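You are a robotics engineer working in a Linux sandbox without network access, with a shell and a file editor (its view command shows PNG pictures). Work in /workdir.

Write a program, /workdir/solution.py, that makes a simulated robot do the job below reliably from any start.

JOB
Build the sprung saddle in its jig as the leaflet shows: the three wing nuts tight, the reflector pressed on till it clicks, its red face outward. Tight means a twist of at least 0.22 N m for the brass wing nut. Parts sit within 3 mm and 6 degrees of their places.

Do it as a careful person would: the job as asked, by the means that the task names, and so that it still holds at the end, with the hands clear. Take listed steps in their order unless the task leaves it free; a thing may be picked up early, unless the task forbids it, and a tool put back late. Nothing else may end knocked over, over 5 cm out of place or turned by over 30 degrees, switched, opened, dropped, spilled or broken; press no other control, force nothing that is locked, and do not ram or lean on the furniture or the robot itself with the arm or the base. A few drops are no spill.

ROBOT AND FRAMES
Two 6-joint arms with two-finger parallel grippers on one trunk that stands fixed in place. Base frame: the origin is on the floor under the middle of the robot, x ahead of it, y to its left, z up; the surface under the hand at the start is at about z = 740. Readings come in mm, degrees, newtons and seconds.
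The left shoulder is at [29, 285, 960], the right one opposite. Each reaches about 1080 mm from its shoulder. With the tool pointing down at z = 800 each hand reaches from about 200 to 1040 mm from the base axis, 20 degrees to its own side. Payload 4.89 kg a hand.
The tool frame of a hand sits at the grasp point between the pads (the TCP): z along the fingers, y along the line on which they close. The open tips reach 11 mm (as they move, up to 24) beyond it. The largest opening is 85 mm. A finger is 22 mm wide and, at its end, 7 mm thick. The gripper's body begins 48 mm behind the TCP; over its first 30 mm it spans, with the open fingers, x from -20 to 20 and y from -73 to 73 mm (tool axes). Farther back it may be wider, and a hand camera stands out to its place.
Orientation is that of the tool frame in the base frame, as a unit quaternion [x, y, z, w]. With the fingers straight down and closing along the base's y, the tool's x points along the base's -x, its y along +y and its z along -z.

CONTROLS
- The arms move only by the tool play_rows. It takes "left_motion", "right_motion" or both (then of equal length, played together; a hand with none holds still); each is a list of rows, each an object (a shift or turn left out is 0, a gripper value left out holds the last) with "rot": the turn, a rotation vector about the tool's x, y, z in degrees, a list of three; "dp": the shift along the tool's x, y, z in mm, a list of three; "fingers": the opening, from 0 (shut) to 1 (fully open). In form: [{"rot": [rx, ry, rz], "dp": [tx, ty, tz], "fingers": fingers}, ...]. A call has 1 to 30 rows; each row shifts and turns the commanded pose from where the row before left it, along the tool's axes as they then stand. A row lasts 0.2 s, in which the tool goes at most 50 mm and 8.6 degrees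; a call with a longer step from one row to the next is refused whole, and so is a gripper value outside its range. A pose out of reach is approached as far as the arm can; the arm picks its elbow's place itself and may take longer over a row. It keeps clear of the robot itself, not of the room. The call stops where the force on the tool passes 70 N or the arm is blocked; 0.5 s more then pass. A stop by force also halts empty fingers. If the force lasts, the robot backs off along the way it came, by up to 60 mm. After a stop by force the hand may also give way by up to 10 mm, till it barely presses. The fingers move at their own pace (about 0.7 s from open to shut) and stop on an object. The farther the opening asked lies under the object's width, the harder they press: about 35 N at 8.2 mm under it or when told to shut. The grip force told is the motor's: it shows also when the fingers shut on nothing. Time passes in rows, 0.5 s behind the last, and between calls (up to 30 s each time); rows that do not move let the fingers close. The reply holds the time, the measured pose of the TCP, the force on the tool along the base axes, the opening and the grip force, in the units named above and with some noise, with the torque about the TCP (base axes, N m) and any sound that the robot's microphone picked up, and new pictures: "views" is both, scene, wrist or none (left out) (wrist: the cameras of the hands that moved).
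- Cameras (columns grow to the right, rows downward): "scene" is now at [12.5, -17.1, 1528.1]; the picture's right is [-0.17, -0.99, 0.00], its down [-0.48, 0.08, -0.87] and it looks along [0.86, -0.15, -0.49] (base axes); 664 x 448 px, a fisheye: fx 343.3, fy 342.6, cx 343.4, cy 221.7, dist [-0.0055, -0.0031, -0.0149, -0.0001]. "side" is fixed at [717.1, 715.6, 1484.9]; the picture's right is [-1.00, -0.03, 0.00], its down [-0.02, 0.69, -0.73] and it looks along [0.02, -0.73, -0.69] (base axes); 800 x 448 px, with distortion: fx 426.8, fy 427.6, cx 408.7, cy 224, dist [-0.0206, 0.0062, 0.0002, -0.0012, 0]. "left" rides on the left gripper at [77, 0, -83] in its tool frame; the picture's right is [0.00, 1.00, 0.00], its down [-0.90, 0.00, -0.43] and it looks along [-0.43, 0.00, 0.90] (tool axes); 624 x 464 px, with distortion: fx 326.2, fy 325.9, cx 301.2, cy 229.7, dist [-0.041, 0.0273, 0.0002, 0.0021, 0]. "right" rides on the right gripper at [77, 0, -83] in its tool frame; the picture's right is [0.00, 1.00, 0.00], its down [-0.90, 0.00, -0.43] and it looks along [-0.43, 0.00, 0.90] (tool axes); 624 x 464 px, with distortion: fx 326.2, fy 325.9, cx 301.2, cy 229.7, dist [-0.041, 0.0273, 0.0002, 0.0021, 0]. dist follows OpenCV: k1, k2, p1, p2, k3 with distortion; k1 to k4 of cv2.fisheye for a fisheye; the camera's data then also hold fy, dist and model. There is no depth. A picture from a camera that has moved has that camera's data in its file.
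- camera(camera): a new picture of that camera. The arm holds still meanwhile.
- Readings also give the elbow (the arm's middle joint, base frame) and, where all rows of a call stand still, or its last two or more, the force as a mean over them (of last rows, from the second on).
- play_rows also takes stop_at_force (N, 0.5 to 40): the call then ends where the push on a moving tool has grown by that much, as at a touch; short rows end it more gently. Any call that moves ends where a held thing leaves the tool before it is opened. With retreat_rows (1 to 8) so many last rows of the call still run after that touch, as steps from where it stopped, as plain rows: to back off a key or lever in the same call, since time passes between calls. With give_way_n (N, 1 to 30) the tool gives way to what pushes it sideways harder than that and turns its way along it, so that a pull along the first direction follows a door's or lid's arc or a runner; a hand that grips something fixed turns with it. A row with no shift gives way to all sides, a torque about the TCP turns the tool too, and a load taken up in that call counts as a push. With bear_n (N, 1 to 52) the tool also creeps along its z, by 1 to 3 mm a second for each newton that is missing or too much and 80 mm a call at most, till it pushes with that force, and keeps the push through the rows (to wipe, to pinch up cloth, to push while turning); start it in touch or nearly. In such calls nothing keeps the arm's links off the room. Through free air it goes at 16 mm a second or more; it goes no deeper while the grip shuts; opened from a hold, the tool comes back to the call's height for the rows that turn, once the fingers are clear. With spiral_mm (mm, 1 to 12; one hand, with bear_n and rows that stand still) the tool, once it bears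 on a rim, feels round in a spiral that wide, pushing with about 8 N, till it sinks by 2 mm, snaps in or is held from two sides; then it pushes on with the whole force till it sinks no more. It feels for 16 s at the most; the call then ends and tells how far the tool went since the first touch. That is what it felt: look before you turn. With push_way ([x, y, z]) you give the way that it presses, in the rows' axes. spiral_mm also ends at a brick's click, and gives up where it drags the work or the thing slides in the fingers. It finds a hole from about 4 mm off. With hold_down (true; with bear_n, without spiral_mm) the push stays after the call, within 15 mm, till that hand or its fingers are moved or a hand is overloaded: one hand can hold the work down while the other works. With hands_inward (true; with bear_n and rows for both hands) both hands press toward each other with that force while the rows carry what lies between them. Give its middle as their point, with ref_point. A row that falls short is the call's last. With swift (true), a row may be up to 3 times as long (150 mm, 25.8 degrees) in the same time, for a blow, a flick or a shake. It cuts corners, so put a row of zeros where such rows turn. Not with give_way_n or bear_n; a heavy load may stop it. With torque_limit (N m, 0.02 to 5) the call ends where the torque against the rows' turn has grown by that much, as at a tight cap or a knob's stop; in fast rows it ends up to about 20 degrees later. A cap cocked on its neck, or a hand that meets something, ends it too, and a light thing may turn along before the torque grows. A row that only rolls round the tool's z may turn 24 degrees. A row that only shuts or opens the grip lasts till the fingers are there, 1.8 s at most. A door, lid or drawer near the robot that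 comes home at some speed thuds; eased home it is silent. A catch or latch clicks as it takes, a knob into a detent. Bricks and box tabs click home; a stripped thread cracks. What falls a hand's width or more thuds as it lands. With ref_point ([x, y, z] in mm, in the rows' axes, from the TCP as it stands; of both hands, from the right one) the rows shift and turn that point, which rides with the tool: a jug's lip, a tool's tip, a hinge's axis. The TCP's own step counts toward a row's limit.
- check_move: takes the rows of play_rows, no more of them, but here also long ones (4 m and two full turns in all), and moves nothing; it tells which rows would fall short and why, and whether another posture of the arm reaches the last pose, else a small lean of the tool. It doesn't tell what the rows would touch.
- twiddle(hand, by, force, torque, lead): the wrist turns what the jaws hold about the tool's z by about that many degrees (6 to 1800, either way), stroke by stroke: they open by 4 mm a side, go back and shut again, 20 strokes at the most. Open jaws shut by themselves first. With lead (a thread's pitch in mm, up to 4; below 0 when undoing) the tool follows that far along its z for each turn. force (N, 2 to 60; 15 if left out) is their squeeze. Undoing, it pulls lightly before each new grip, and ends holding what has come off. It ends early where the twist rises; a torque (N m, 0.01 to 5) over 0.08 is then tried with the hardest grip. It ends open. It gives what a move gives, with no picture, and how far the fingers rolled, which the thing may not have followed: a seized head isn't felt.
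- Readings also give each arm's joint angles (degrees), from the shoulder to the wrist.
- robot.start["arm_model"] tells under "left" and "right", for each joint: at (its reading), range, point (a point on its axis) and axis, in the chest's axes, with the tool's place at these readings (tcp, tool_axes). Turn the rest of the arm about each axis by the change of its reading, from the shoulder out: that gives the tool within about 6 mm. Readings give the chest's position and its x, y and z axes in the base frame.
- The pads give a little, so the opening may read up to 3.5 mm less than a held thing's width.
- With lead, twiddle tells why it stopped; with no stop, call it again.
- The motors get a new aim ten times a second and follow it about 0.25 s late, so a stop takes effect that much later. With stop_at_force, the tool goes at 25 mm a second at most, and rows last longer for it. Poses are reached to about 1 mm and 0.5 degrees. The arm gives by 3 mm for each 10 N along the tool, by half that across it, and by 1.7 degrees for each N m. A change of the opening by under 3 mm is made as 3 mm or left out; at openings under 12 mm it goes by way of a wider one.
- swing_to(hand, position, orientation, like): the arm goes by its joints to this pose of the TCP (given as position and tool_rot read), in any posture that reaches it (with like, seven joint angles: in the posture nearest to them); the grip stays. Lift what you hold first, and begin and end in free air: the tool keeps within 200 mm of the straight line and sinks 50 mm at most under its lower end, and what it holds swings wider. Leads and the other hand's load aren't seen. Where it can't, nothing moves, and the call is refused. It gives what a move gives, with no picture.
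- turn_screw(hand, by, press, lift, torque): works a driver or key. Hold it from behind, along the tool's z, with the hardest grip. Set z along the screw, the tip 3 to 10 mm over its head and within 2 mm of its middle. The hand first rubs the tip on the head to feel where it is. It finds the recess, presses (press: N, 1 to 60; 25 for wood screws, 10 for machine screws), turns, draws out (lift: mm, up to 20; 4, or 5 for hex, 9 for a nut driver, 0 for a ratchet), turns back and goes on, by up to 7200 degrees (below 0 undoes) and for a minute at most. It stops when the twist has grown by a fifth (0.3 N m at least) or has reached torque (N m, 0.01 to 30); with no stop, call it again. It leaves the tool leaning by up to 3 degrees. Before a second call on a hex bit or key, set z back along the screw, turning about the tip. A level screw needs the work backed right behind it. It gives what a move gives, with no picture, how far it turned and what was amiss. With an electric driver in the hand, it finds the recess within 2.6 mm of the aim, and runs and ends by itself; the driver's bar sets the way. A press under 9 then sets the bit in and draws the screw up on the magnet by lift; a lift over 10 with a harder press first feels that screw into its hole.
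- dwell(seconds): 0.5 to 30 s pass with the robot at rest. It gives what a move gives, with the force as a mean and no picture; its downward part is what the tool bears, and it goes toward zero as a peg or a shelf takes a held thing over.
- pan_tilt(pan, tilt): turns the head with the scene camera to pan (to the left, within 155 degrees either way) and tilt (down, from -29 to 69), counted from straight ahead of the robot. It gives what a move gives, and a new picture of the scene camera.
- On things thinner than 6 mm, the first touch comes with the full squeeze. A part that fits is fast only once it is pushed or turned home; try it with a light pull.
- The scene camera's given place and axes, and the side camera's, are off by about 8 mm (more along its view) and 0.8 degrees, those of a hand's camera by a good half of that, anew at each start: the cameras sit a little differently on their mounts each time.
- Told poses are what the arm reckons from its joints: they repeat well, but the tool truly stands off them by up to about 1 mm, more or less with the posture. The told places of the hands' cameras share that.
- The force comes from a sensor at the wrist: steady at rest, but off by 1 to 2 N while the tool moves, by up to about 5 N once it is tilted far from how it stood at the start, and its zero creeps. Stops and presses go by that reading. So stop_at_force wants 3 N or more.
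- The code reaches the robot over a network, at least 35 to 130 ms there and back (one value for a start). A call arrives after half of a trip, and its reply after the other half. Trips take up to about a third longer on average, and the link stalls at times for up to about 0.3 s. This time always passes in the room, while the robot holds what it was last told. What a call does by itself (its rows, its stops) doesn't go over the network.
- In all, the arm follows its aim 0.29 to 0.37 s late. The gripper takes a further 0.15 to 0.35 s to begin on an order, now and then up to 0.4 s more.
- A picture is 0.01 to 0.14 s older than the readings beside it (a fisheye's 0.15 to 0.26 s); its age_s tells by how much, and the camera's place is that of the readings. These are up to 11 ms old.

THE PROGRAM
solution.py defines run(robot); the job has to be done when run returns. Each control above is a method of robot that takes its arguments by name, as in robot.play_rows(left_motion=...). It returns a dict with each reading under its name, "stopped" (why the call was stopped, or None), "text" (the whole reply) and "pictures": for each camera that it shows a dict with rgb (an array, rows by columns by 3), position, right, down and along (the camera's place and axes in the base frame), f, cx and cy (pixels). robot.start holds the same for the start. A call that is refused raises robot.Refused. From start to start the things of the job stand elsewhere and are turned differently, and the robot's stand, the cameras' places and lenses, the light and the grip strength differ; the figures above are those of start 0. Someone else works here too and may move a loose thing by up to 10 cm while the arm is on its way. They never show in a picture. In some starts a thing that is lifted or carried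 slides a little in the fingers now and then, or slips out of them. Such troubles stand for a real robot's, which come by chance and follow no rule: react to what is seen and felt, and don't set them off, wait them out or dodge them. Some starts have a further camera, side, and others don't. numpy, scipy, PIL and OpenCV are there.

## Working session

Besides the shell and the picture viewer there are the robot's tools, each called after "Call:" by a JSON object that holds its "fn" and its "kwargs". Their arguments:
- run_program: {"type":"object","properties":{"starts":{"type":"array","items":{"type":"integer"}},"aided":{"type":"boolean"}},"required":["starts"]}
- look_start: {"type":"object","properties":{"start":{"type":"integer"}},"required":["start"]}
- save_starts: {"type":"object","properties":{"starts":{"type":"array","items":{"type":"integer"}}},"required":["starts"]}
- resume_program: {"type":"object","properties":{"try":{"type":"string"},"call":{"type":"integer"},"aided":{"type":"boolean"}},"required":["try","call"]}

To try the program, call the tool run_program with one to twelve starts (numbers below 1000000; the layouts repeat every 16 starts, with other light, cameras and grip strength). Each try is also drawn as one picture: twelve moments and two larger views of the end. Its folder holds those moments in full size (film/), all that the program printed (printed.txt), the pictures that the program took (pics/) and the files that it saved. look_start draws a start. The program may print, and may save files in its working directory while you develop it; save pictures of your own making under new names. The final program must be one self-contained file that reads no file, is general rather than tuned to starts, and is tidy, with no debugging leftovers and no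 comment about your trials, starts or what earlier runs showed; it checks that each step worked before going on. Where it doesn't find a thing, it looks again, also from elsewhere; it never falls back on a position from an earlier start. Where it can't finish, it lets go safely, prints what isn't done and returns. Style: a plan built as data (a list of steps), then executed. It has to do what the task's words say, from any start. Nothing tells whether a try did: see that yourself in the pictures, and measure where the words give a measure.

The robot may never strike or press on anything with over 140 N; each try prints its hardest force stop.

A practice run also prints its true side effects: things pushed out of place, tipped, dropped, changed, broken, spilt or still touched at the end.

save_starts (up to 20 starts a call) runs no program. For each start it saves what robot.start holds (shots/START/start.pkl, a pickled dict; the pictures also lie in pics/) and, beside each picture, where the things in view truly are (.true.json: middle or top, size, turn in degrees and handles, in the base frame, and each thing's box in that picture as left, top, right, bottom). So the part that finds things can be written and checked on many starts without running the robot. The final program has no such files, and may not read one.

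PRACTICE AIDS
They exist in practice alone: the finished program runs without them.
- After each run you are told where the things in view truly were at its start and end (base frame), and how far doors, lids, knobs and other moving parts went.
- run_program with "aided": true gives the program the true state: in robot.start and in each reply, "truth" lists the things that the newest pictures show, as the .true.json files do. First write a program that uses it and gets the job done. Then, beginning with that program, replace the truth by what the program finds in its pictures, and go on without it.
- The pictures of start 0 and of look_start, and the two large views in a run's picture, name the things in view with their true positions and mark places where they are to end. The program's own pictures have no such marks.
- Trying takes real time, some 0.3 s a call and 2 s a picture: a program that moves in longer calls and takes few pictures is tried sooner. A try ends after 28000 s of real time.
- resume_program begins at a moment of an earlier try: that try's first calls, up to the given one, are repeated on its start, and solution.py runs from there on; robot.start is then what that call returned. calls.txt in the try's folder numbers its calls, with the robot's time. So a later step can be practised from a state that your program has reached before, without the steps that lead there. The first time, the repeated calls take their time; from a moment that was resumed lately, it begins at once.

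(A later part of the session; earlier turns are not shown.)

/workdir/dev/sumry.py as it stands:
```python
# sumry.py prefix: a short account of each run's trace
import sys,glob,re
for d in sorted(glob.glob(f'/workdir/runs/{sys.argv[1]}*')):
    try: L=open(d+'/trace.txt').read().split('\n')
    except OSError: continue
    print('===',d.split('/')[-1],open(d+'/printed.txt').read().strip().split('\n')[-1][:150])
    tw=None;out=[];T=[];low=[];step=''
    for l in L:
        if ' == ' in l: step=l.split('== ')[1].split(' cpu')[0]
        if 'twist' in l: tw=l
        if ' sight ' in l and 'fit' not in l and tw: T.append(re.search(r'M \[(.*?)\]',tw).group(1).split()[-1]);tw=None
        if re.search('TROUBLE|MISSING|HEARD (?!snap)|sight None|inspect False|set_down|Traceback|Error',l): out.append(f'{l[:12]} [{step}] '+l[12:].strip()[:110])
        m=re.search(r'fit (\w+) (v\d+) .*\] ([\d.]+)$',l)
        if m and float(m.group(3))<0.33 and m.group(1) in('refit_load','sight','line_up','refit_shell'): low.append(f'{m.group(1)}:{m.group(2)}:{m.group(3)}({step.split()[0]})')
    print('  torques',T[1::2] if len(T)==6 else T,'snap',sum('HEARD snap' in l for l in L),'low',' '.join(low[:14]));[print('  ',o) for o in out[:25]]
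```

Call:
{"fn": "run_program", "kwargs": {"starts": [14,5,11,3,4,6], "aided": true}}

```text
start 14: the program ran to its end; ended at 369 s after 149 calls; force stops 0; side effects: none; picture: runs/021_start14/film.png
truly, at the start (base frame, mm): rubber spring seat middle [642.0, -352.0, 746.0], turned -17.0 degrees; coil spring middle [932.0, -71.0, 773.0], turned 171.0 degrees; spring cup middle [871.0, -75.0, 755.0], turned -94.0 degrees; rubber spring seat middle [748.0, -205.0, 755.0], turned 6.0 degrees; coil spring middle [876.0, -183.0, 773.0], turned -40.0 degrees; spring cup middle [982.0, -348.0, 746.0], turned 113.0 degrees; cream rubber buffer middle [703.0, 263.0, 754.0], turned -65.0 degrees; cream rubber buffer middle [747.0, 499.0, 754.0], turned 125.0 degrees; cream rubber buffer middle [788.0, 285.0, 754.0], turned -90.0 degrees; cream rubber buffer middle [776.0, 361.0, 754.0], turned 28.0 degrees; brass nose spacer middle [800.0, 455.0, 776.0], turned -90.0 degrees; black saddle frame middle [902.0, 379.0, 766.0], turned -90.0 degrees; seat post middle [735.0, 455.0, 801.0], turned -90.0 degrees; red post collar middle [589.0, 344.0, 747.0], turned -15.0 degrees; brass wing nut middle [664.0, -138.0, 749.0], turned 87.0 degrees; brass wing nut middle [816.0, -291.0, 760.0], turned -23.0 degrees
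truly, at the end (base frame, mm): rubber spring seat middle [785.0, 42.0, 758.0], turned 5.0 degrees; coil spring middle [553.0, 40.0, 764.0], turned -170.0 degrees; spring cup middle [871.0, -75.0, 755.0], turned -94.0 degrees; rubber spring seat middle [875.0, 42.0, 758.0], turned 22.0 degrees; coil spring middle [875.0, 42.0, 784.0], turned -41.0 degrees; spring cup middle [982.0, -348.0, 746.0], turned 113.0 degrees; cream rubber buffer middle [703.0, 263.0, 754.0], turned -65.0 degrees; cream rubber buffer middle [747.0, 499.0, 754.0], turned 125.0 degrees; cream rubber buffer middle [829.0, 190.0, 757.0], turned -91.0 degrees; cream rubber buffer middle [776.0, 361.0, 754.0], turned 28.0 degrees; brass nose spacer middle [830.0, 190.0, 789.0], turned -110.0 degrees; black saddle frame middle [902.0, 379.0, 766.0], turned -90.0 degrees; seat post middle [735.0, 455.0, 801.0], turned -90.0 degrees; red post collar middle [589.0, 344.0, 747.0], turned -15.0 degrees; brass wing nut middle [664.0, -138.0, 749.0], turned 87.0 degrees; brass wing nut middle [816.0, -291.0, 760.0], turned -23.0 degrees
120 Trouble: the fingers did not close on the seat
265 Trouble: the right hand did not get where it was sent
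312 Trouble: no spring is within reach
319 Trouble: no spring is within reach
325 Trouble: no spring is within reach
332 Trouble: no spring is within reach
338 Trouble: no spring is within reach
345 Trouble: no spring is within reach
352 Trouble: no spring is within reach
358 Trouble: no spring is within reach
365 Stopped (8 attempts failed). Not done: spring on the rear left stud; cup on the rear right stud; cup on the rear left stud; frame on the studs; buffer on the nose stud; buffer on the rear left stud; buffer on the rear right stud; nut on the nose stud; nut on the rear left stud; nut on the rear right stud; post in the socket; collar on the socket; reflector on the tab
end 368.8 built 5 pictures 73 cpu 63 real 518 mem 447

start 5: the program ran to its end; ended at 1198 s after 477 calls; force stops 0; side effects: none; picture: runs/021_start5/film.png
truly, at the start (base frame, mm): rubber spring seat middle [714.0, -348.0, 751.0], turned -123.0 degrees; coil spring middle [955.0, -190.0, 773.0], turned -90.0 degrees; spring cup middle [1003.0, -120.0, 755.0], turned -175.0 degrees; rubber spring seat middle [801.0, -312.0, 755.0], turned -55.0 degrees; coil spring middle [922.0, -263.0, 773.0], turned -168.0 degrees; spring cup middle [870.0, -265.0, 755.0], turned -90.0 degrees; cream rubber buffer middle [780.0, 185.0, 754.0], turned -90.0 degrees; cream rubber buffer middle [759.0, 239.0, 754.0], turned -15.0 degrees; cream rubber buffer middle [852.0, 198.0, 754.0], turned -40.0 degrees; cream rubber buffer middle [838.0, 243.0, 754.0], turned -90.0 degrees; brass nose spacer middle [837.0, 334.0, 776.0], turned 163.0 degrees; black saddle frame middle [952.0, 279.0, 766.0], turned -90.0 degrees; seat post middle [785.0, 355.0, 801.0], turned -90.0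 degrees; red post collar middle [580.0, 258.0, 747.0], turned 131.0 degrees; brass wing nut middle [778.0, -421.0, 749.0], turned 166.0 degrees; brass wing nut middle [968.0, -339.0, 760.0], turned 75.0 degrees
truly, at the end (base frame, mm): rubber spring seat middle [924.0, -60.0, 758.0], turned -91.0 degrees; coil spring middle [834.0, -58.0, 784.0], turned -91.0 degrees; spring cup middle [834.0, -58.0, 810.0], turned -159.0 degrees; rubber spring seat middle [834.0, -58.0, 758.0], turned -40.0 degrees; coil spring middle [925.0, -59.0, 784.0], turned -152.0 degrees; spring cup middle [924.0, -60.0, 810.0], turned -76.0 degrees; cream rubber buffer middle [881.0, 89.0, 825.0], turned 12.0 degrees; cream rubber buffer middle [881.0, 89.0, 757.0], turned 122.0 degrees; cream rubber buffer middle [924.0, -59.0, 824.0], turned -53.0 degrees; cream rubber buffer middle [834.0, -58.0, 824.0], turned -91.0 degrees; brass nose spacer middle [882.0, 89.0, 789.0], turned -137.0 degrees; black saddle frame middle [880.0, -4.0, 833.0], turned -91.0 degrees; seat post middle [880.0, 3.0, 872.0], turned -106.0 degrees; red post collar middle [880.0, 3.0, 857.0], turned 97.0 degrees; brass wing nut middle [924.0, -60.0, 840.0], turned -45.0 degrees; brass wing nut middle [882.0, 89.0, 841.0], turned 149.0 degrees
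129 Trouble: the fingers did not close on the seat
499 Trouble: the nut left the left hand
end 1197.6 built 18 pictures 127 cpu 102 real 2374 mem 445

start 11: the program ran to its end; ended at 1013 s after 393 calls; force stops 0; side effects: none; picture: runs/021_start11/film.png
truly, at the start (base frame, mm): rubber spring seat middle [790.0, -290.0, 755.0], turned -90.0 degrees; coil spring middle [1007.0, -226.0, 773.0], turned -73.0 degrees; spring cup middle [883.0, -287.0, 755.0], turned 129.0 degrees; rubber spring seat middle [719.0, -453.0, 752.0], turned -69.0 degrees; coil spring middle [1010.0, -484.0, 773.0], turned 103.0 degrees; spring cup middle [909.0, -369.0, 755.0], turned 0.0 degrees; cream rubber buffer middle [780.0, 85.0, 754.0], turned -90.0 degrees; cream rubber buffer middle [754.0, 187.0, 754.0], turned -12.0 degrees; cream rubber buffer middle [838.0, 85.0, 754.0], turned -90.0 degrees; cream rubber buffer middle [723.0, 91.0, 751.0], turned 19.0 degrees; brass nose spacer middle [861.0, 278.0, 776.0], turned 99.0 degrees; black saddle frame middle [952.0, 179.0, 766.0], turned -90.0 degrees; seat post middle [785.0, 255.0, 801.0], turned -90.0 degrees; red post collar middle [686.0, 337.0, 747.0], turned -159.0 degrees; brass wing nut middle [659.0, -330.0, 751.0], turned -163.0 degrees; brass wing nut middle [841.0, -477.0, 760.0], turned 1.0 degrees
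truly, at the end (base frame, mm): rubber spring seat middle [924.0, -160.0, 758.0], turned -76.0 degrees; coil spring middle [834.0, -158.0, 784.0], turned -60.0 degrees; spring cup middle [834.0, -158.0, 810.0], turned 173.0 degrees; rubber spring seat middle [834.0, -158.0, 758.0], turned -56.0 degrees; coil spring middle [923.0, -159.0, 784.0], turned 132.0 degrees; spring cup middle [924.0, -160.0, 810.0], turned 14.0 degrees; cream rubber buffer middle [834.0, -158.0, 824.0], turned -106.0 degrees; cream rubber buffer middle [882.0, -12.0, 757.0], turned -1.0 degrees; cream rubber buffer middle [881.0, -11.0, 825.0], turned -77.0 degrees; cream rubber buffer middle [924.0, -160.0, 824.0], turned 29.0 degrees; brass nose spacer middle [881.0, -11.0, 789.0], turned 77.0 degrees; black saddle frame middle [880.0, -104.0, 833.0], turned -91.0 degrees; seat post middle [881.0, -97.0, 872.0], turned -121.0 degrees; red post collar middle [881.0, -97.0, 857.0], turned 158.0 degrees; brass wing nut middle [834.0, -158.0, 840.0], turned -37.0 degrees; brass wing nut middle [882.0, -11.0, 841.0], turned -37.0 degrees
end 1012.7 built 18 pictures 102 cpu 67 real 2214 mem 446

start 3: the program ran to its end; ended at 1053 s after 421 calls; force stops 0; side effects: none; picture: runs/021_start3/film.png
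truly, at the start (base frame, mm): rubber spring seat middle [747.0, -263.0, 755.0], turned -106.0 degrees; coil spring middle [955.0, -188.0, 773.0], turned -90.0 degrees; spring cup middle [814.0, -172.0, 755.0], turned -54.0 degrees; rubber spring seat middle [571.0, -303.0, 746.0], turned 68.0 degrees; coil spring middle [977.0, -299.0, 773.0], turned -117.0 degrees; spring cup middle [856.0, -397.0, 755.0], turned 86.0 degrees; cream rubber buffer middle [774.0, 280.0, 754.0], turned 92.0 degrees; cream rubber buffer middle [681.0, 280.0, 754.0], turned -30.0 degrees; cream rubber buffer middle [691.0, 179.0, 754.0], turned -177.0 degrees; cream rubber buffer middle [788.0, 243.0, 754.0], turned -90.0 degrees; brass nose spacer middle [788.0, 172.0, 776.0], turned -135.0 degrees; black saddle frame middle [902.0, 279.0, 766.0], turned -90.0 degrees; seat post middle [735.0, 355.0, 801.0], turned -90.0 degrees; red post collar middle [626.0, 408.0, 747.0], turned -134.0 degrees; brass wing nut middle [667.0, -194.0, 751.0], turned 73.0 degrees; brass wing nut middle [801.0, -371.0, 760.0], turned 87.0 degrees
truly, at the end (base frame, mm): rubber spring seat middle [874.0, -57.0, 758.0], turned -90.0 degrees; coil spring middle [784.0, -56.0, 784.0], turned -91.0 degrees; spring cup middle [784.0, -57.0, 810.0], turned -71.0 degrees; rubber spring seat middle [784.0, -56.0, 758.0], turned 84.0 degrees; coil spring middle [875.0, -58.0, 784.0], turned -103.0 degrees; spring cup middle [875.0, -58.0, 810.0], turned 98.0 degrees; cream rubber buffer middle [874.0, -57.0, 824.0], turned 4.0 degrees; cream rubber buffer middle [831.0, 91.0, 757.0], turned -55.0 degrees; cream rubber buffer middle [831.0, 91.0, 825.0], turned -179.0 degrees; cream rubber buffer middle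 [784.0, -56.0, 824.0], turned -91.0 degrees; brass nose spacer middle [832.0, 91.0, 789.0], turned -159.0 degrees; black saddle frame middle [830.0, -2.0, 833.0], turned -91.0 degrees; seat post middle [830.0, 5.0, 872.0], turned -107.0 degrees; red post collar middle [830.0, 4.0, 857.0], turned -162.0 degrees; brass wing nut middle [784.0, -56.0, 840.0], turned -48.0 degrees; brass wing nut middle [831.0, 91.0, 841.0], turned -132.0 degrees
187 Trouble: the spacer left the left hand
end 1052.9 built 18 pictures 111 cpu 68 real 2288 mem 450

start 4: the program ran to its end; ended at 1020 s after 418 calls; force stops 0; side effects: none; picture: runs/021_start4/film.png
truly, at the start (base frame, mm): rubber spring seat middle [599.0, -238.0, 746.0], turned -171.0 degrees; coil spring middle [948.0, -198.0, 773.0], turned -44.0 degrees; spring cup middle [820.0, -190.0, 755.0], turned -90.0 degrees; rubber spring seat middle [735.0, -197.0, 755.0], turned -111.0 degrees; coil spring middle [836.0, -392.0, 773.0], turned -162.0 degrees; spring cup middle [788.0, -336.0, 755.0], turned 88.0 degrees; cream rubber buffer middle [723.0, 166.0, 754.0], turned 129.0 degrees; cream rubber buffer middle [686.0, 385.0, 754.0], turned -110.0 degrees; cream rubber buffer middle [788.0, 185.0, 754.0], turned -90.0 degrees; cream rubber buffer middle [814.0, 272.0, 754.0], turned 34.0 degrees; brass nose spacer middle [800.0, 355.0, 776.0], turned -90.0 degrees; black saddle frame middle [962.0, 291.0, 766.0], turned 176.0 degrees; seat post middle [735.0, 355.0, 801.0], turned -90.0 degrees; red post collar middle [664.0, 218.0, 751.0], turned -87.0 degrees; brass wing nut middle [744.0, -322.0, 760.0], turned 82.0 degrees; brass wing nut middle [967.0, -298.0, 760.0],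 turned 51.0 degrees
truly, at the end (base frame, mm): rubber spring seat middle [873.0, -59.0, 758.0], turned -153.0 degrees; coil spring middle [873.0, -59.0, 784.0], turned -29.0 degrees; spring cup middle [873.0, -59.0, 810.0], turned -91.0 degrees; rubber spring seat middle [783.0, -57.0, 758.0], turned -113.0 degrees; coil spring middle [783.0, -57.0, 784.0], turned -130.0 degrees; spring cup middle [784.0, -57.0, 810.0], turned 102.0 degrees; cream rubber buffer middle [832.0, 90.0, 757.0], turned 129.0 degrees; cream rubber buffer middle [874.0, -59.0, 824.0], turned -124.0 degrees; cream rubber buffer middle [784.0, -57.0, 824.0], turned -105.0 degrees; cream rubber buffer middle [831.0, 90.0, 825.0], turned 19.0 degrees; brass nose spacer middle [831.0, 91.0, 789.0], turned -106.0 degrees; black saddle frame middle [830.0, -3.0, 833.0], turned -91.0 degrees; seat post middle [830.0, 3.0, 872.0], turned -107.0 degrees; red post collar middle [830.0, 3.0, 857.0], turned -109.0 degrees; brass wing nut middle [784.0, -57.0, 840.0], turned 131.0 degrees; brass wing nut middle [874.0, -59.0, 840.0], turned 106.0 degrees
946 Trouble: the fingers did not close on the reflector
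965 Trouble: no reflector is within reach
973 Trouble: no reflector is within reach
981 Trouble: no reflector is within reach
988 Trouble: no reflector is within reach
995 Trouble: no reflector is within reach
1002 Trouble: no reflector is within reach
1009 Trouble: no reflector is within reach
1016 Stopped (8 attempts failed). Not done: reflector on the tab
end 1019.9 built 17 pictures 120 cpu 67 real 2157 mem 441

start 6: the program ran to its end; ended at 880 s after 378 calls; force stops 0; side effects: none; picture: runs/021_start6/film.png
truly, at the start (base frame, mm): rubber spring seat middle [725.0, -390.0, 755.0], turned 49.0 degrees; coil spring middle [880.0, -182.0, 773.0], turned -30.0 degrees; spring cup middle [820.0, -190.0, 755.0], turned -90.0 degrees; rubber spring seat middle [739.0, -217.0, 755.0], turned 124.0 degrees; coil spring middle [941.0, -253.0, 773.0], turned -94.0 degrees; spring cup middle [911.0, -306.0, 755.0], turned -1.0 degrees; cream rubber buffer middle [685.0, 175.0, 754.0], turned 159.0 degrees; cream rubber buffer middle [572.0, 417.0, 745.0], turned -37.0 degrees; cream rubber buffer middle [794.0, 217.0, 754.0], turned 77.0 degrees; cream rubber buffer middle [804.0, 397.0, 754.0], turned 27.0 degrees; brass nose spacer middle [819.0, 340.0, 776.0], turned 115.0 degrees; black saddle frame middle [902.0, 279.0, 766.0], turned -90.0 degrees; seat post middle [735.0, 355.0, 801.0], turned -90.0 degrees; red post collar middle [675.0, 367.0, 754.0], turned -80.0 degrees; brass wing nut middle [632.0, -233.0, 751.0], turned 164.0 degrees; brass wing nut middle [825.0, -379.0, 760.0], turned 56.0 degrees
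truly, at the end (base frame, mm): rubber spring seat middle [873.0, -60.0, 758.0], turned 83.0 degrees; coil spring middle [783.0, -58.0, 784.0], turned -31.0 degrees; spring cup middle [784.0, -59.0, 810.0], turned -167.0 degrees; rubber spring seat middle [783.0, -58.0, 758.0], turned 139.0 degrees; coil spring middle [872.0, -60.0, 784.0], turned -80.0 degrees; spring cup middle [874.0, -60.0, 810.0], turned 13.0 degrees; cream rubber buffer middle [831.0, 89.0, 757.0], turned 163.0 degrees; cream rubber buffer middle [784.0, -59.0, 824.0], turned -56.0 degrees; cream rubber buffer middle [832.0, 88.0, 825.0], turned 57.0 degrees; cream rubber buffer middle [874.0, -60.0, 825.0], turned 98.0 degrees; brass nose spacer middle [831.0, 89.0, 789.0], turned 92.0 degrees; black saddle frame middle [830.0, -5.0, 833.0], turned -91.0 degrees; seat post middle [735.0, 355.0, 801.0], turned -90.0 degrees; red post collar middle [674.0, 367.0, 754.0], turned -79.0 degrees; brass wing nut middle [832.0, 89.0, 841.0], turned 147.0 degrees; brass wing nut middle [784.0, -58.0, 840.0], turned 132.0 degrees
279 Trouble: the cup left the right hand
328 Trouble: the fingers met something beside the cup
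826 Trouble: no nut is within reach
834 Trouble: no nut is within reach
840 Trouble: no nut is within reach
846 Trouble: no nut is within reach
852 Trouble: no nut is within reach
858 Trouble: no nut is within reach
864 Trouble: no nut is within reach
870 Trouble: no nut is within reach
876 Stopped (8 attempts failed). Not done: nut on the rear right stud; post in the socket; collar on the socket; reflector on the tab
end 880.0 built 14 pictures 118 cpu 72 real 1915 mem 450
```

```bash
cd /workdir && ls && ls dev dev/src && wc -l dev/src/*.py && python dev/sumry.py 021 | head -300
```

```text
dev
pics
runs
shots
solution.py
start0
tmp
dev:
ba.py
benches.pkl
data.py
det.py
dims.py
dry.py
ed.py
ex1.py
ex2.py
ex3.py
ex4.py
ex5.py
ex6.py
ex7.py
exbase.py
exlib.py
fake.py
lib.py
mk.py
mounts.pkl
mounts0.pkl
prof.py
rect.py
shells.pkl
src
sumry.py
tail.py

dev/src:
10_geometry.py
20_shapes.py
30_views.py
35_paints.py
40_arm.py
50_bench.py
55_plans.py
58_steps.py
60_work.py
  219 dev/src/10_geometry.py
  101 dev/src/20_shapes.py
  169 dev/src/30_views.py
   52 dev/src/35_paints.py
  158 dev/src/40_arm.py
  241 dev/src/50_bench.py
  244 dev/src/55_plans.py
   27 dev/src/58_steps.py
  418 dev/src/60_work.py
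 1629 total
=== 021_start11 end 1012.7 built 18 pictures 102 cpu 67 real 2214 mem 446
  torques ['1.32', '0.57', '0.55'] snap 1 low refit_load:v43:0.3(spring)
    953.5 c366  [reflector on the tab] set_down
=== 021_start14 end 368.8 built 5 pictures 73 cpu 63 real 518 mem 447
  torques [] snap 0 low sight:v26:0.12(seat) sight:v27:0.1(seat) sight:v48:0.08(spring) sight:v49:0.06(spring) refit_load:v55:0.29(spring) sight:v57:0.07(spring) sight:v58:0.07(spring) sight:v59:0.07(spring) sight:v60:0.07(spring) sight:v61:0.06(spring) sight:v62:0.06(spring) sight:v63:0.05(spring) sight:v64:0.06(spring) sight:v65:0.06(spring)
    120.0 c39   [seat on the rear right stud] TROUBLE the fingers did not close on the seat
    128.5 c43   [seat on the rear right stud] sight None
    138.2 c45   [seat on the rear right stud] inspect False seat [ 748.1 -205.1  755. ] tilt 0 [-58.9 -68.1  -0. ]
    138.2 c45   [seat on the rear right stud] MISSING {'seat': 1}
    264.8 c96   [spring on the rear right stud] TROUBLE the right hand did not get where it was sent
    266.8 c97   [spring on the rear right stud] set_down
    278.2 c102  [spring on the rear right stud] sight None
    278.2 c102  [spring on the rear right stud] MISSING {'spring': 1}
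    311.8 c116  [spring on the rear left stud] TROUBLE no spring is within reach
    318.6 c120  [spring on the rear left stud] sight None
    318.6 c120  [spring on the rear left stud] TROUBLE no spring is within reach
    325.3 c124  [spring on the rear left stud] sight None
    325.3 c124  [spring on the rear left stud] TROUBLE no spring is within reach
    331.9 c128  [spring on the rear left stud] sight None
    331.9 c128  [spring on the rear left stud] TROUBLE no spring is within reach
    338.5 c132  [spring on the rear left stud] sight None
    338.5 c132  [spring on the rear left stud] TROUBLE no spring is within reach
    345.1 c136  [spring on the rear left stud] sight None
    345.1 c136  [spring on the rear left stud] TROUBLE no spring is within reach
    351.7 c140  [spring on the rear left stud] sight None
    351.7 c140  [spring on the rear left stud] TROUBLE no spring is within reach
    358.3 c144  [spring on the rear left stud] sight None
    358.3 c144  [spring on the rear left stud] TROUBLE no spring is within reach
    364.9 c148  [spring on the rear left stud] sight None
=== 021_start3 end 1052.9 built 18 pictures 111 cpu 68 real 2288 mem 450
  torques ['1.07', '0.56', '0.57'] snap 1 low sight:v34:0.07(spacer) sight:v35:0.09(spacer) refit_load:v77:0.31(nut)
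    186.6 c69   [spacer on the nose stud] TROUBLE the spacer left the left hand
    193.5 c73   [spacer on the nose stud] sight None
    193.5 c73   [spacer on the nose stud] MISSING {'spacer': 1}
    763.9 c304  [nut on the rear right stud] set_down
    994.3 c393  [reflector on the tab] set_down
=== 021_start4 end 1019.9 built 17 pictures 120 cpu 67 real 2157 mem 441
  torques ['0.66', '0.57', '0.55'] snap 0 low sight:v99:0.18(reflector) sight:v100:0.09(reflector) sight:v106:0.14(reflector) sight:v107:0.1(reflector) sight:v108:0.12(reflector) sight:v109:0.12(reflector) sight:v110:0.14(reflector) sight:v111:0.11(reflector) sight:v112:0.12(reflector) sight:v113:0.12(reflector) sight:v114:0.14(reflector) sight:v115:0.12(reflector) sight:v116:0.13(reflector) sight:v117:0.12(reflector)
    916.3 c368  [reflector on the tab] set_down
    945.6 c380  [reflector on the tab] TROUBLE the fingers did not close on the reflector
    953.8 c384  [reflector on the tab] sight None
    959.0 c386  [reflector on the tab] inspect False reflector [579.2   0.3 754. ] tilt 0
    959.0 c386  [reflector on the tab] MISSING {'reflector': 1}
    965.3 c389  [reflector on the tab] TROUBLE no reflector is within reach
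    973.4 c393  [reflector on the tab] sight None
    973.4 c393  [reflector on the tab] TROUBLE no reflector is within reach
    981.0 c397  [reflector on the tab] sight None
    981.0 c397  [reflector on the tab] TROUBLE no reflector is within reach
    987.8 c401  [reflector on the tab] sight None
    987.8 c401  [reflector on the tab] TROUBLE no reflector is within reach
    995.0 c405  [reflector on the tab] sight None
    995.0 c405  [reflector on the tab] TROUBLE no reflector is within reach
   1001.9 c409  [reflector on the tab] sight None
   1001.9 c409  [reflector on the tab] TROUBLE no reflector is within reach
   1009.1 c413  [reflector on the tab] sight None
   1009.1 c413  [reflector on the tab] TROUBLE no reflector is within reach
   1015.9 c417  [reflector on the tab] sight None
=== 021_start5 end 1197.6 built 18 pictures 127 cpu 102 real 2374 mem 445
  torques ['0.87', '0.55', '0.56'] snap 1 low sight:v26:0.08(seat) sight:v27:0.1(seat) sight:v84:0.19(nut) sight:v85:0.16(nut) refit_load:v91:0.2(nut) refit_load:v107:0.23(nut)
    129.1 c42   [seat on the rear right stud] TROUBLE the fingers did not close on the seat
    139.1 c46   [seat on the rear right stud] sight None
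    148.7 c48   [seat on the rear right stud] inspect False seat [ 713.6 -348.   750.7] tilt 15 [ 50.6 -42.    4.7]
    148.7 c48   [seat on the rear right stud] MISSING {'seat': 1}
    471.1 c186  [nut on the nose stud] set_down
    499.3 c198  [nut on the nose stud] TROUBLE the nut left the left hand
    506.9 c202  [nut on the nose stud] sight None
    506.9 c202  [nut on the nose stud] MISSING {'nut': 1}
    532.5 c211  [nut on the nose stud] set_down
    728.2 c285  [nut on the rear left stud] set_down
    907.5 c359  [nut on the rear right stud] set_down
=== 021_start6 end 880.0 built 14 pictures 118 cpu 72 real 1915 mem 450
  torques ['0.05', '1.2', '0.01', '0.56'] snap 0 low sight:v48:0.15(cup) sight:v49:0.18(cup) sight:v59:0.14(cup) sight:v60:0.17(cup) refit_load:v96:0.26(nut) sight:v102:0.17(nut) sight:v103:0.1(nut) sight:v104:0.16(nut) sight:v105:0.14(nut) sight:v106:0.18(nut) sight:v107:0.16(nut) sight:v108:0.16(nut) sight:v109:0.15(nut) sight:v110:0.14(nut)
    278.7 c109  [cup on the rear right stud] HEARD thud
    278.7 c109  [cup on the rear right stud] TROUBLE the cup left the right hand
    285.4 c113  [cup on the rear right stud] sight None
    285.4 c113  [cup on the rear right stud] MISSING {'cup': 1}
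    328.4 c131  [cup on the rear left stud] TROUBLE the fingers met something beside the cup
    336.7 c135  [cup on the rear left stud] sight None
    782.4 c324  [nut on the rear right stud] set_down
    805.6 c335  [nut on the rear right stud] set_down
    819.6 c342  [nut on the rear right stud] inspect False nut [584.6   1.9 750.8] tilt 0 [-199.4   59.9  -89.2]
    819.6 c342  [nut on the rear right stud] MISSING {'nut': 1}
    826.2 c345  [nut on the rear right stud] TROUBLE no nut is within reach
    833.8 c349  [nut on the rear right stud] sight None
    833.8 c349  [nut on the rear right stud] TROUBLE no nut is within reach
    840.2 c353  [nut on the rear right stud] sight None
    840.2 c353  [nut on the rear right stud] TROUBLE no nut is within reach
    846.2 c357  [nut on the rear right stud] sight None
    846.2 c357  [nut on the rear right stud] TROUBLE no nut is within reach
    852.2 c361  [nut on the rear right stud] sight None
    852.2 c361  [nut on the rear right stud] TROUBLE no nut is within reach
    858.2 c365  [nut on the rear right stud] sight None
    858.2 c365  [nut on the rear right stud] TROUBLE no nut is within reach
    864.3 c369  [nut on the rear right stud] sight None
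    864.3 c369  [nut on the rear right stud] TROUBLE no nut is within reach
    870.4 c373  [nut on the rear right stud] sight None
    870.4 c373  [nut on the rear right stud] TROUBLE no nut is within reach
```

```bash
cd /workdir && cat dev/src/10_geometry.py dev/src/20_shapes.py
```

```text
from collections import Counter, namedtuple
from contextlib import contextmanager, suppress
from functools import cached_property, lru_cache
from itertools import product

import cv2
import numpy as np
from scipy.spatial import cKDTree
from scipy.spatial.transform import Rotation

X, Y, Z = np.eye(3)


# ---------------------------------------------------------------- poses (4 x 4, mm and degrees)

def unit(v):
    return v / np.maximum(np.linalg.norm(v, axis=-1, keepdims=True), 1e-9)


def shift(x=0.0, y=0.0, z=0.0):
    T = np.eye(4)
    T[:3, 3] = x, y, z
    return T


def turn(axis, degrees=1.0):
    T = np.eye(4)
    T[:3, :3] = cv2.Rodrigues(np.radians(degrees) * np.asarray(axis, float))[0]
    return T


def about(point, T):
    return shift(*point) @ T @ shift(*-np.asarray(point))


def nudge(step, pivot=(0, 0, 0)):
    """Six numbers as a shift and a turn about the pivot."""
    return shift(*step[:3]) @ about(pivot, turn(step[3:]))


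def inverse(T):
    return np.linalg.inv(T)


def carry(T, points):
    return points @ T[:3, :3].T + T[:3, 3]


def rotvec(T):
    return np.degrees(Rotation.from_matrix(T[:3, :3]).as_rotvec())


def angle(a, b):
    return np.degrees(np.arccos(np.clip(unit(a) @ unit(b), -1, 1)))


def align(a, b):
    """The least turn that takes direction a to direction b."""
    axis = np.cross(a, b)
    return turn(unit(axis) if np.linalg.norm(axis) > 1e-9 else unit(np.cross(a, [0.8, 0.6, 0.01])), angle(a, b))


def heading(v):
    return np.degrees(np.arctan2(v[1], v[0]))


def apart(a, b):
    """The level distance between two points."""
    return np.hypot(a[0] - b[0], a[1] - b[1])


def lattice(*axes):
    return np.stack(np.meshgrid(*axes, indexing="ij"), -1).reshape(-1, len(axes)).astype(float)


def thin(count, most):
    """Indices of at most so many of count items, evenly spread."""
    return np.linspace(0, count - 1, min(count, most)).astype(int)


# ---------------------------------------------------------------- solids

def polygon_distance(corners, points):
    """Signed distance of plane points from a polygon, below zero inside."""
    near, inside = np.full(len(points), np.inf), np.zeros(len(points), bool)
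    for a, b in zip(corners, np.roll(corners, -1, 0)):
        e, w = b - a, points - a
        if a[0] != 0 or b[0] != 0:
            near = np.minimum(near, np.linalg.norm(w - np.clip(w @ e / (e @ e), 0, 1)[:, None] * e, axis=1))
        if e[1] != 0:
            inside ^= ((a[1] > points[:, 1]) != (b[1] > points[:, 1])) & (w[:, 0] < e[0] * w[:, 1] / e[1])
    return np.where(inside, -near, near)


def sides(corners, spacing):
    """For each side of a counter-clockwise polygon: its start, points along it, its way and its outward normal."""
    for a, b in zip(corners, np.roll(corners, -1, 0)):
        n = max(1, round(np.linalg.norm(b - a) / spacing))
        way = unit(b - a)
        yield a, a + np.outer((np.arange(n) + 0.5) / n, b - a), way, np.array([way[1], -way[0]])


class Piece:
    """A swept polygon. edges: rows of (point, way, the normals of both faces); skin: rows of (point, normal)."""

    def __init__(self, edges, skin, distance, paint, place):
        edges, skin = np.array(edges, float), np.array(skin, float)
        self.edges, self.skin = edges @ place[:3, :3].T, skin @ place[:3, :3].T
        self.edges[:, 0] += place[:3, 3]
        self.skin[:, 0] += place[:3, 3]
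        self.paint = paint
        self.distance = lambda points: distance(carry(inverse(place), points))


def lathe(profile, paint, place=np.eye(4), spacing=2.0):
    """A profile of (radius, height) turned about z."""
    profile = np.array(profile, float)
    faces = list(sides(profile, spacing))
    edges, skin = [], []

    def spun(v, a):
        return v[0] * np.cos(a), v[0] * np.sin(a), v[1]

    def ring(radius):
        return np.linspace(0, 2 * np.pi, max(6, round(2 * np.pi * radius / spacing)), endpoint=False)

    for (corner, points, way, normal), (_, _, _, before) in zip(faces, faces[-1:] + faces):
        if corner[0] > 0:
            edges += [(spun(corner, a), (-np.sin(a), np.cos(a), 0), spun(before, a), spun(normal, a))
                      for a in ring(corner[0])]
        for p in points[points[:, 0] > 0]:
            skin += [(spun(p, a), spun(normal, a)) for a in ring(p[0])]
            if normal[0] > 0.5:
                half = np.pi / 36
                edges += [(spun(p, a), spun(way, a), spun(normal, a - half), spun(normal, a + half))
                          for a in np.arange(36) * 2 * half]
    return Piece(edges, skin, lambda q: polygon_distance(profile, np.c_[np.hypot(q[:, 0], q[:, 1]), q[:, 2]]),
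                 paint, place)


def prism(outline, low, high, paint, place=np.eye(4), spacing=2.0):
    """An outline of (x, y) drawn up from z = low to high."""
    outline = np.array(outline, float) + [1e-6, 0]
    faces = list(sides(outline, spacing))
    n = max(1, round((high - low) / spacing))
    levels = low + (np.arange(n) + 0.5) / n * (high - low)
    edges, skin = [], []
    for (corner, points, way, normal), (_, _, _, before) in zip(faces, faces[-1:] + faces):
        edges += [((*corner, z), Z, (*before, 0), (*normal, 0)) for z in levels]
        edges += [((*p, z), (*way, 0), (*normal, 0), cap) for p in points for z, cap in ((low, -Z), (high, Z))]
        skin += [((*p, z), (*normal, 0)) for p in points for z in levels]
    (x0, y0), (x1, y1) = outline.min(0), outline.max(0)
    grid = np.mgrid[x0 + spacing / 2:x1:spacing, y0 + spacing / 2:y1:spacing].reshape(2, -1).T
    skin += [((*p, z), cap) for p in grid[polygon_distance(outline, grid) < 0] for z, cap in ((low, -Z), (high, Z))]

    def distance(q):
        d = np.c_[polygon_distance(outline, q[:, :2]), np.maximum(low - q[:, 2], q[:, 2] - high)]
        return np.linalg.norm(np.maximum(d, 0), axis=1) + np.minimum(d.max(1), 0)
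    return Piece(edges, skin, distance, paint, place)


def tube(inner, outer, low, high, paint, place=np.eye(4)):
    return lathe([(inner, low), (outer, low), (outer, high), (inner, high)], paint, place)


def block(xs, ys, zs, paint, place=np.eye(4)):
    return prism([(xs[0], ys[0]), (xs[1], ys[0]), (xs[1], ys[1]), (xs[0], ys[1])], *zs, paint, place)


class Solid:
    """A union of pieces: its edges, its painted skin, and a grid that tells what is inside."""

    def __init__(self, *pieces, cell=0.6):
        edges, skin, paint = [], [], []
        for piece in pieces:
            e, s = piece.edges, piece.skin
            for other in pieces:
                if other is not piece:
                    off = 0.2 * unit(e[:, 2] - e[:, 3])
                    e = e[np.minimum(other.distance(e[:, 0] + off), other.distance(e[:, 0] - off)) > 0]
                    s = s[other.distance(s[:, 0] + 0.2 * s[:, 1]) > 0]
            edges.append(e)
            skin.append(s)
            paint += [piece.paint] * len(s)
        self.edges, self.skin, self.paint = np.concatenate(edges), np.concatenate(skin), np.array(paint)
        self.main_paint = np.bincount(self.paint).argmax()
        self.sharp = np.sum(self.edges[:, 2] * self.edges[:, 3], 1) < 0.8
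        self.points = np.r_[self.edges[self.sharp, 0], self.skin[:, 0]]
        self.low, self.high, self.cell = self.points.min(0), self.points.max(0), cell
        self.middle, self.radius = (self.low + self.high) / 2, np.linalg.norm(self.high - self.low) / 2
        self.filled = np.zeros(((self.high - self.low) / cell).astype(int) + 2, bool)
        for piece in pieces:
            first, last = ((f(piece.edges[:, 0], 0) - self.low) / cell for f in (np.min, np.max))
            cells = np.mgrid[tuple(slice(max(0, int(a)), int(b) + 1) for a, b in zip(first, last))].reshape(3, -1).T
            cells = cells[piece.distance(self.low + (cells + 0.5) * cell) < -0.55 * cell]
            self.filled[tuple(cells.T)] = True

    def hides(self, points, eye):
        """Which of the points, in the solid's own frame, it hides from the eye."""
        way = unit(eye - points) + 1e-9
        ends = np.sort([(self.low - points) / way, (self.high - points) / way], 0)
        enter, leave = np.maximum(ends[0].max(1), 0.8), ends[1].min(1)
        hidden, through = np.zeros(len(points), bool), np.flatnonzero(leave > enter)
        if len(through):
            steps = np.arange(0, (leave - enter).max(), 2 * self.cell)
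            t = np.minimum(enter[through, None] + steps, leave[through, None])
            cells = (points[through, None] + t[..., None] * way[through, None] - self.low) / self.cell
            hidden[through] = self.filled[tuple(np.maximum(cells, 0).astype(int).transpose(2, 0, 1))].any(1)
        return hidden

    def halo(self, eye, gap):
        """Points around its outline as seen from the eye, so far out."""
        a = np.linspace(0, 2 * np.pi, 16, endpoint=False)
        outward = carry(align(Z, eye - self.middle), np.c_[np.cos(a), np.sin(a), 0 * a])
        points = self.points[thin(len(self.points), 400)]
        corners = points[(unit(points - eye) @ outward.T).argmax(0)] + gap * outward
        steps = np.linalg.norm(np.roll(corners, -1, 0) - corners, axis=1)
        along = np.cumsum(steps) - steps
        return np.transpose([np.interp(np.arange(32) / 32 * steps.sum(), along, c, period=steps.sum()) for c in corners.T])


# ---------------------------------------------------------------- the kit, the jig and the hand as solids
# A part's origin is the middle of its foot as assembled, z up; x points to the saddle's nose.

BLACK, RED, BRASS, CREAM, STEEL, COIL, ANY = range(7)
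STUDS = {"nose": (86.2, 0.0), "rear left": (-62.0, 45.0), "rear right": (-62.0, -45.0)}
STUD_TOP, SHELL_FLOOR, BOARD_THICK, PLATE = 91.6, 3.0, 9.0, 3.0
TAB_X, TAB_TOP = -106.0, 21.5
BOARD = np.array([(-403.5, -150), (396, -150), (396, 150), (-403.5, 150)])
HOLDER = (351.5, 95.0)
LEAFLET = np.array([(-237.0, 0), (227, 0), (227, 310), (-237, 310)])  # with room for its play behind the board
LEAFLET_PLACE = shift(0, -160, -BOARD_THICK) @ turn(X, 115)


def chamfered(inner, outer, height, c):
    return [(inner, 0), (outer - 1.5 * c, 0), (outer, c), (outer, height - c), (outer - 1.5 * c, height),
            (inner, height)]


def make_frame():
    pieces = [tube(11.5, 14.5, PLATE, 34, BLACK), tube(0, 21, 0, PLATE, BLACK),
              block((-115, 0), (-11.1, 11.1), (0, PLATE), BLACK),
              block((TAB_X - 1.25, TAB_X + 1.25), (-7, 7), (PLATE, TAB_TOP), ANY)]
    for p in STUDS.values():
        pieces += [tube(4.9, 15, 0, PLATE, BLACK, shift(*p)),
                   block((0, np.hypot(*p) - 8), (-9.1, 9.1), (0, PLATE), BLACK, turn(Z, heading(p)))]
    return Solid(*pieces, cell=1.0)


def make_nut():
    wing = [(7, 2.5), (17.7, 8.8), (19, 19.6), (17.1, 22), (11.5, 22), (7, 11.3)]
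    return Solid(lathe([(4.3, 0), (9.8, 0), (8, 12.7), (4.3, 12.7)], BRASS),
                 *[prism(wing, -1.8, 1.8, BRASS, turn(Z, a) @ turn(X, 90)) for a in (0, 180)])


def make_reflector():
    return Solid(block((-6.5, 6.5), (-21.5, 21.5), (0, 30), BLACK), block((-9.4, -6.5), (-19.6, 19.6), (2.2, 27.8), RED))


def tray_outline():
    joint = np.arccos(50.2 / 140.2)
    return np.array([(-48.8 + 84.7 * np.cos(a), 84.7 * np.sin(a)) for a in np.linspace(joint, 2 * np.pi - joint, 40)]
                    + [(91.4 + 34.5 * np.cos(a), 34.5 * np.sin(a)) for a in np.linspace(-joint, joint, 16)])


def make_shell():
    """The tray as its floor and the top edge of its rim, and the three studs."""
    tray = prism(TRAY, 0, SHELL_FLOOR, RED, spacing=4)
    tray.edges = tray.edges[tray.edges[:, 3, 2] > 0.9]
    tray.edges[:, 0, 2] = 15.4
    stud = [(0, 0), (3.95, 0), (3.95, STUD_TOP - 0.7), (3.1, STUD_TOP), (0, STUD_TOP)]
    return Solid(tray, *[lathe(stud, ANY, shift(*p)) for p in STUDS.values()], cell=1.2)


def make_jig():
    """The board with its pegs and the post's holder."""
    pegs = [(-45, 94), (-45, -94), (76.4, 53), (76.4, -53), (135.4, 0), (-143, 0)]
    return Solid(prism(BOARD, -BOARD_THICK, 0, ANY, spacing=8), tube(12.5, 18.7, 0, 13.6, ANY, shift(*HOLDER)),
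                 tube(0, 3.5, 0, 14, ANY, shift(351.5, 30)), *[tube(0, 6.3, 0, 20, ANY, shift(*p)) for p in pegs], cell=2.0)


SOLIDS = {
    "buffer": Solid(lathe(chamfered(4.55, 11.95, 9.8, 0.9), CREAM)),
    "seat": Solid(lathe([(4.55, 0), (18.4, 0), (20, 1.1), (20, 7.7), (18.4, 8.8), (11.7, 8.8), (11.7, 12.1),
                         (10.1, 13.2), (4.55, 13.2)], BLACK)),
    "spacer": Solid(lathe(chamfered(4.6, 8.9, 54, 0.4), BRASS)),
    "spring": Solid(lathe([(12.7, 1), (14, 0), (15.1, 0), (16.5, 1), (16.5, 46.5), (15.1, 47.5), (14, 47.5),
                           (12.7, 46.5)], COIL), cell=0.8),
    "cup": Solid(lathe([(4.5, 0), (10.1, 0), (11.7, 1.1), (11.7, 4.4), (18.95, 4.4), (18.95, 11.2), (17.2, 12.4),
                        (4.5, 12.4)], STEEL)),
    "frame": make_frame(),
    "nut": make_nut(),
    "post": Solid(lathe(chamfered(9.55, 10.95, 104.8, 0.4), ANY)),
    "collar": Solid(lathe(chamfered(11.45, 16.95, 13.8, 0.7), RED)),
    "reflector": make_reflector(),
}
TRAY = tray_outline()
SHELL, JIG = make_shell(), make_jig()
SLOT = Solid(block((-1.8, 1.8), (-7.6, 7.6), (0, 0.4), ANY))


def pad(place=np.eye(4)):
    """A finger's origin is the middle of its pad's end, with y from the pad's face outward."""
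    outline = [(-11, -37.5), (11, -37.5), (11, -3), (10.1, -0.9), (8, 0), (-8, 0), (-10.1, -0.9), (-11, -3)]
    return prism(outline, -6.65, -0.05, BLACK, place @ turn(X, 90))


KNUCKLE = [(0, -40), (-13, -60), (-13, -78), (53, -78), (29, -45.5), (14, -44.5), (11, -38.5)]
FINGER = Solid(pad(), block((-7.5, 7.5), (6, 13), (-42, -7), BLACK),
               prism(KNUCKLE, -13.5, 13.5, BLACK, turn(Z, 90) @ turn(X, 90), 3), cell=0.8)
NOMINAL_MOUNT = shift(77, 0, -83) @ turn(Y, -25.5) @ turn(Z, 90)


def tip_reach(width):
    """How far the finger tips reach beyond the TCP at this opening."""
    return np.sqrt(57.15 ** 2 - (width / 2 - 5.6) ** 2) - 32.7


def finger_poses(width):
    return [turn(Z, side) @ shift(0, width / 2, tip_reach(width)) for side in (0, 180)]
```

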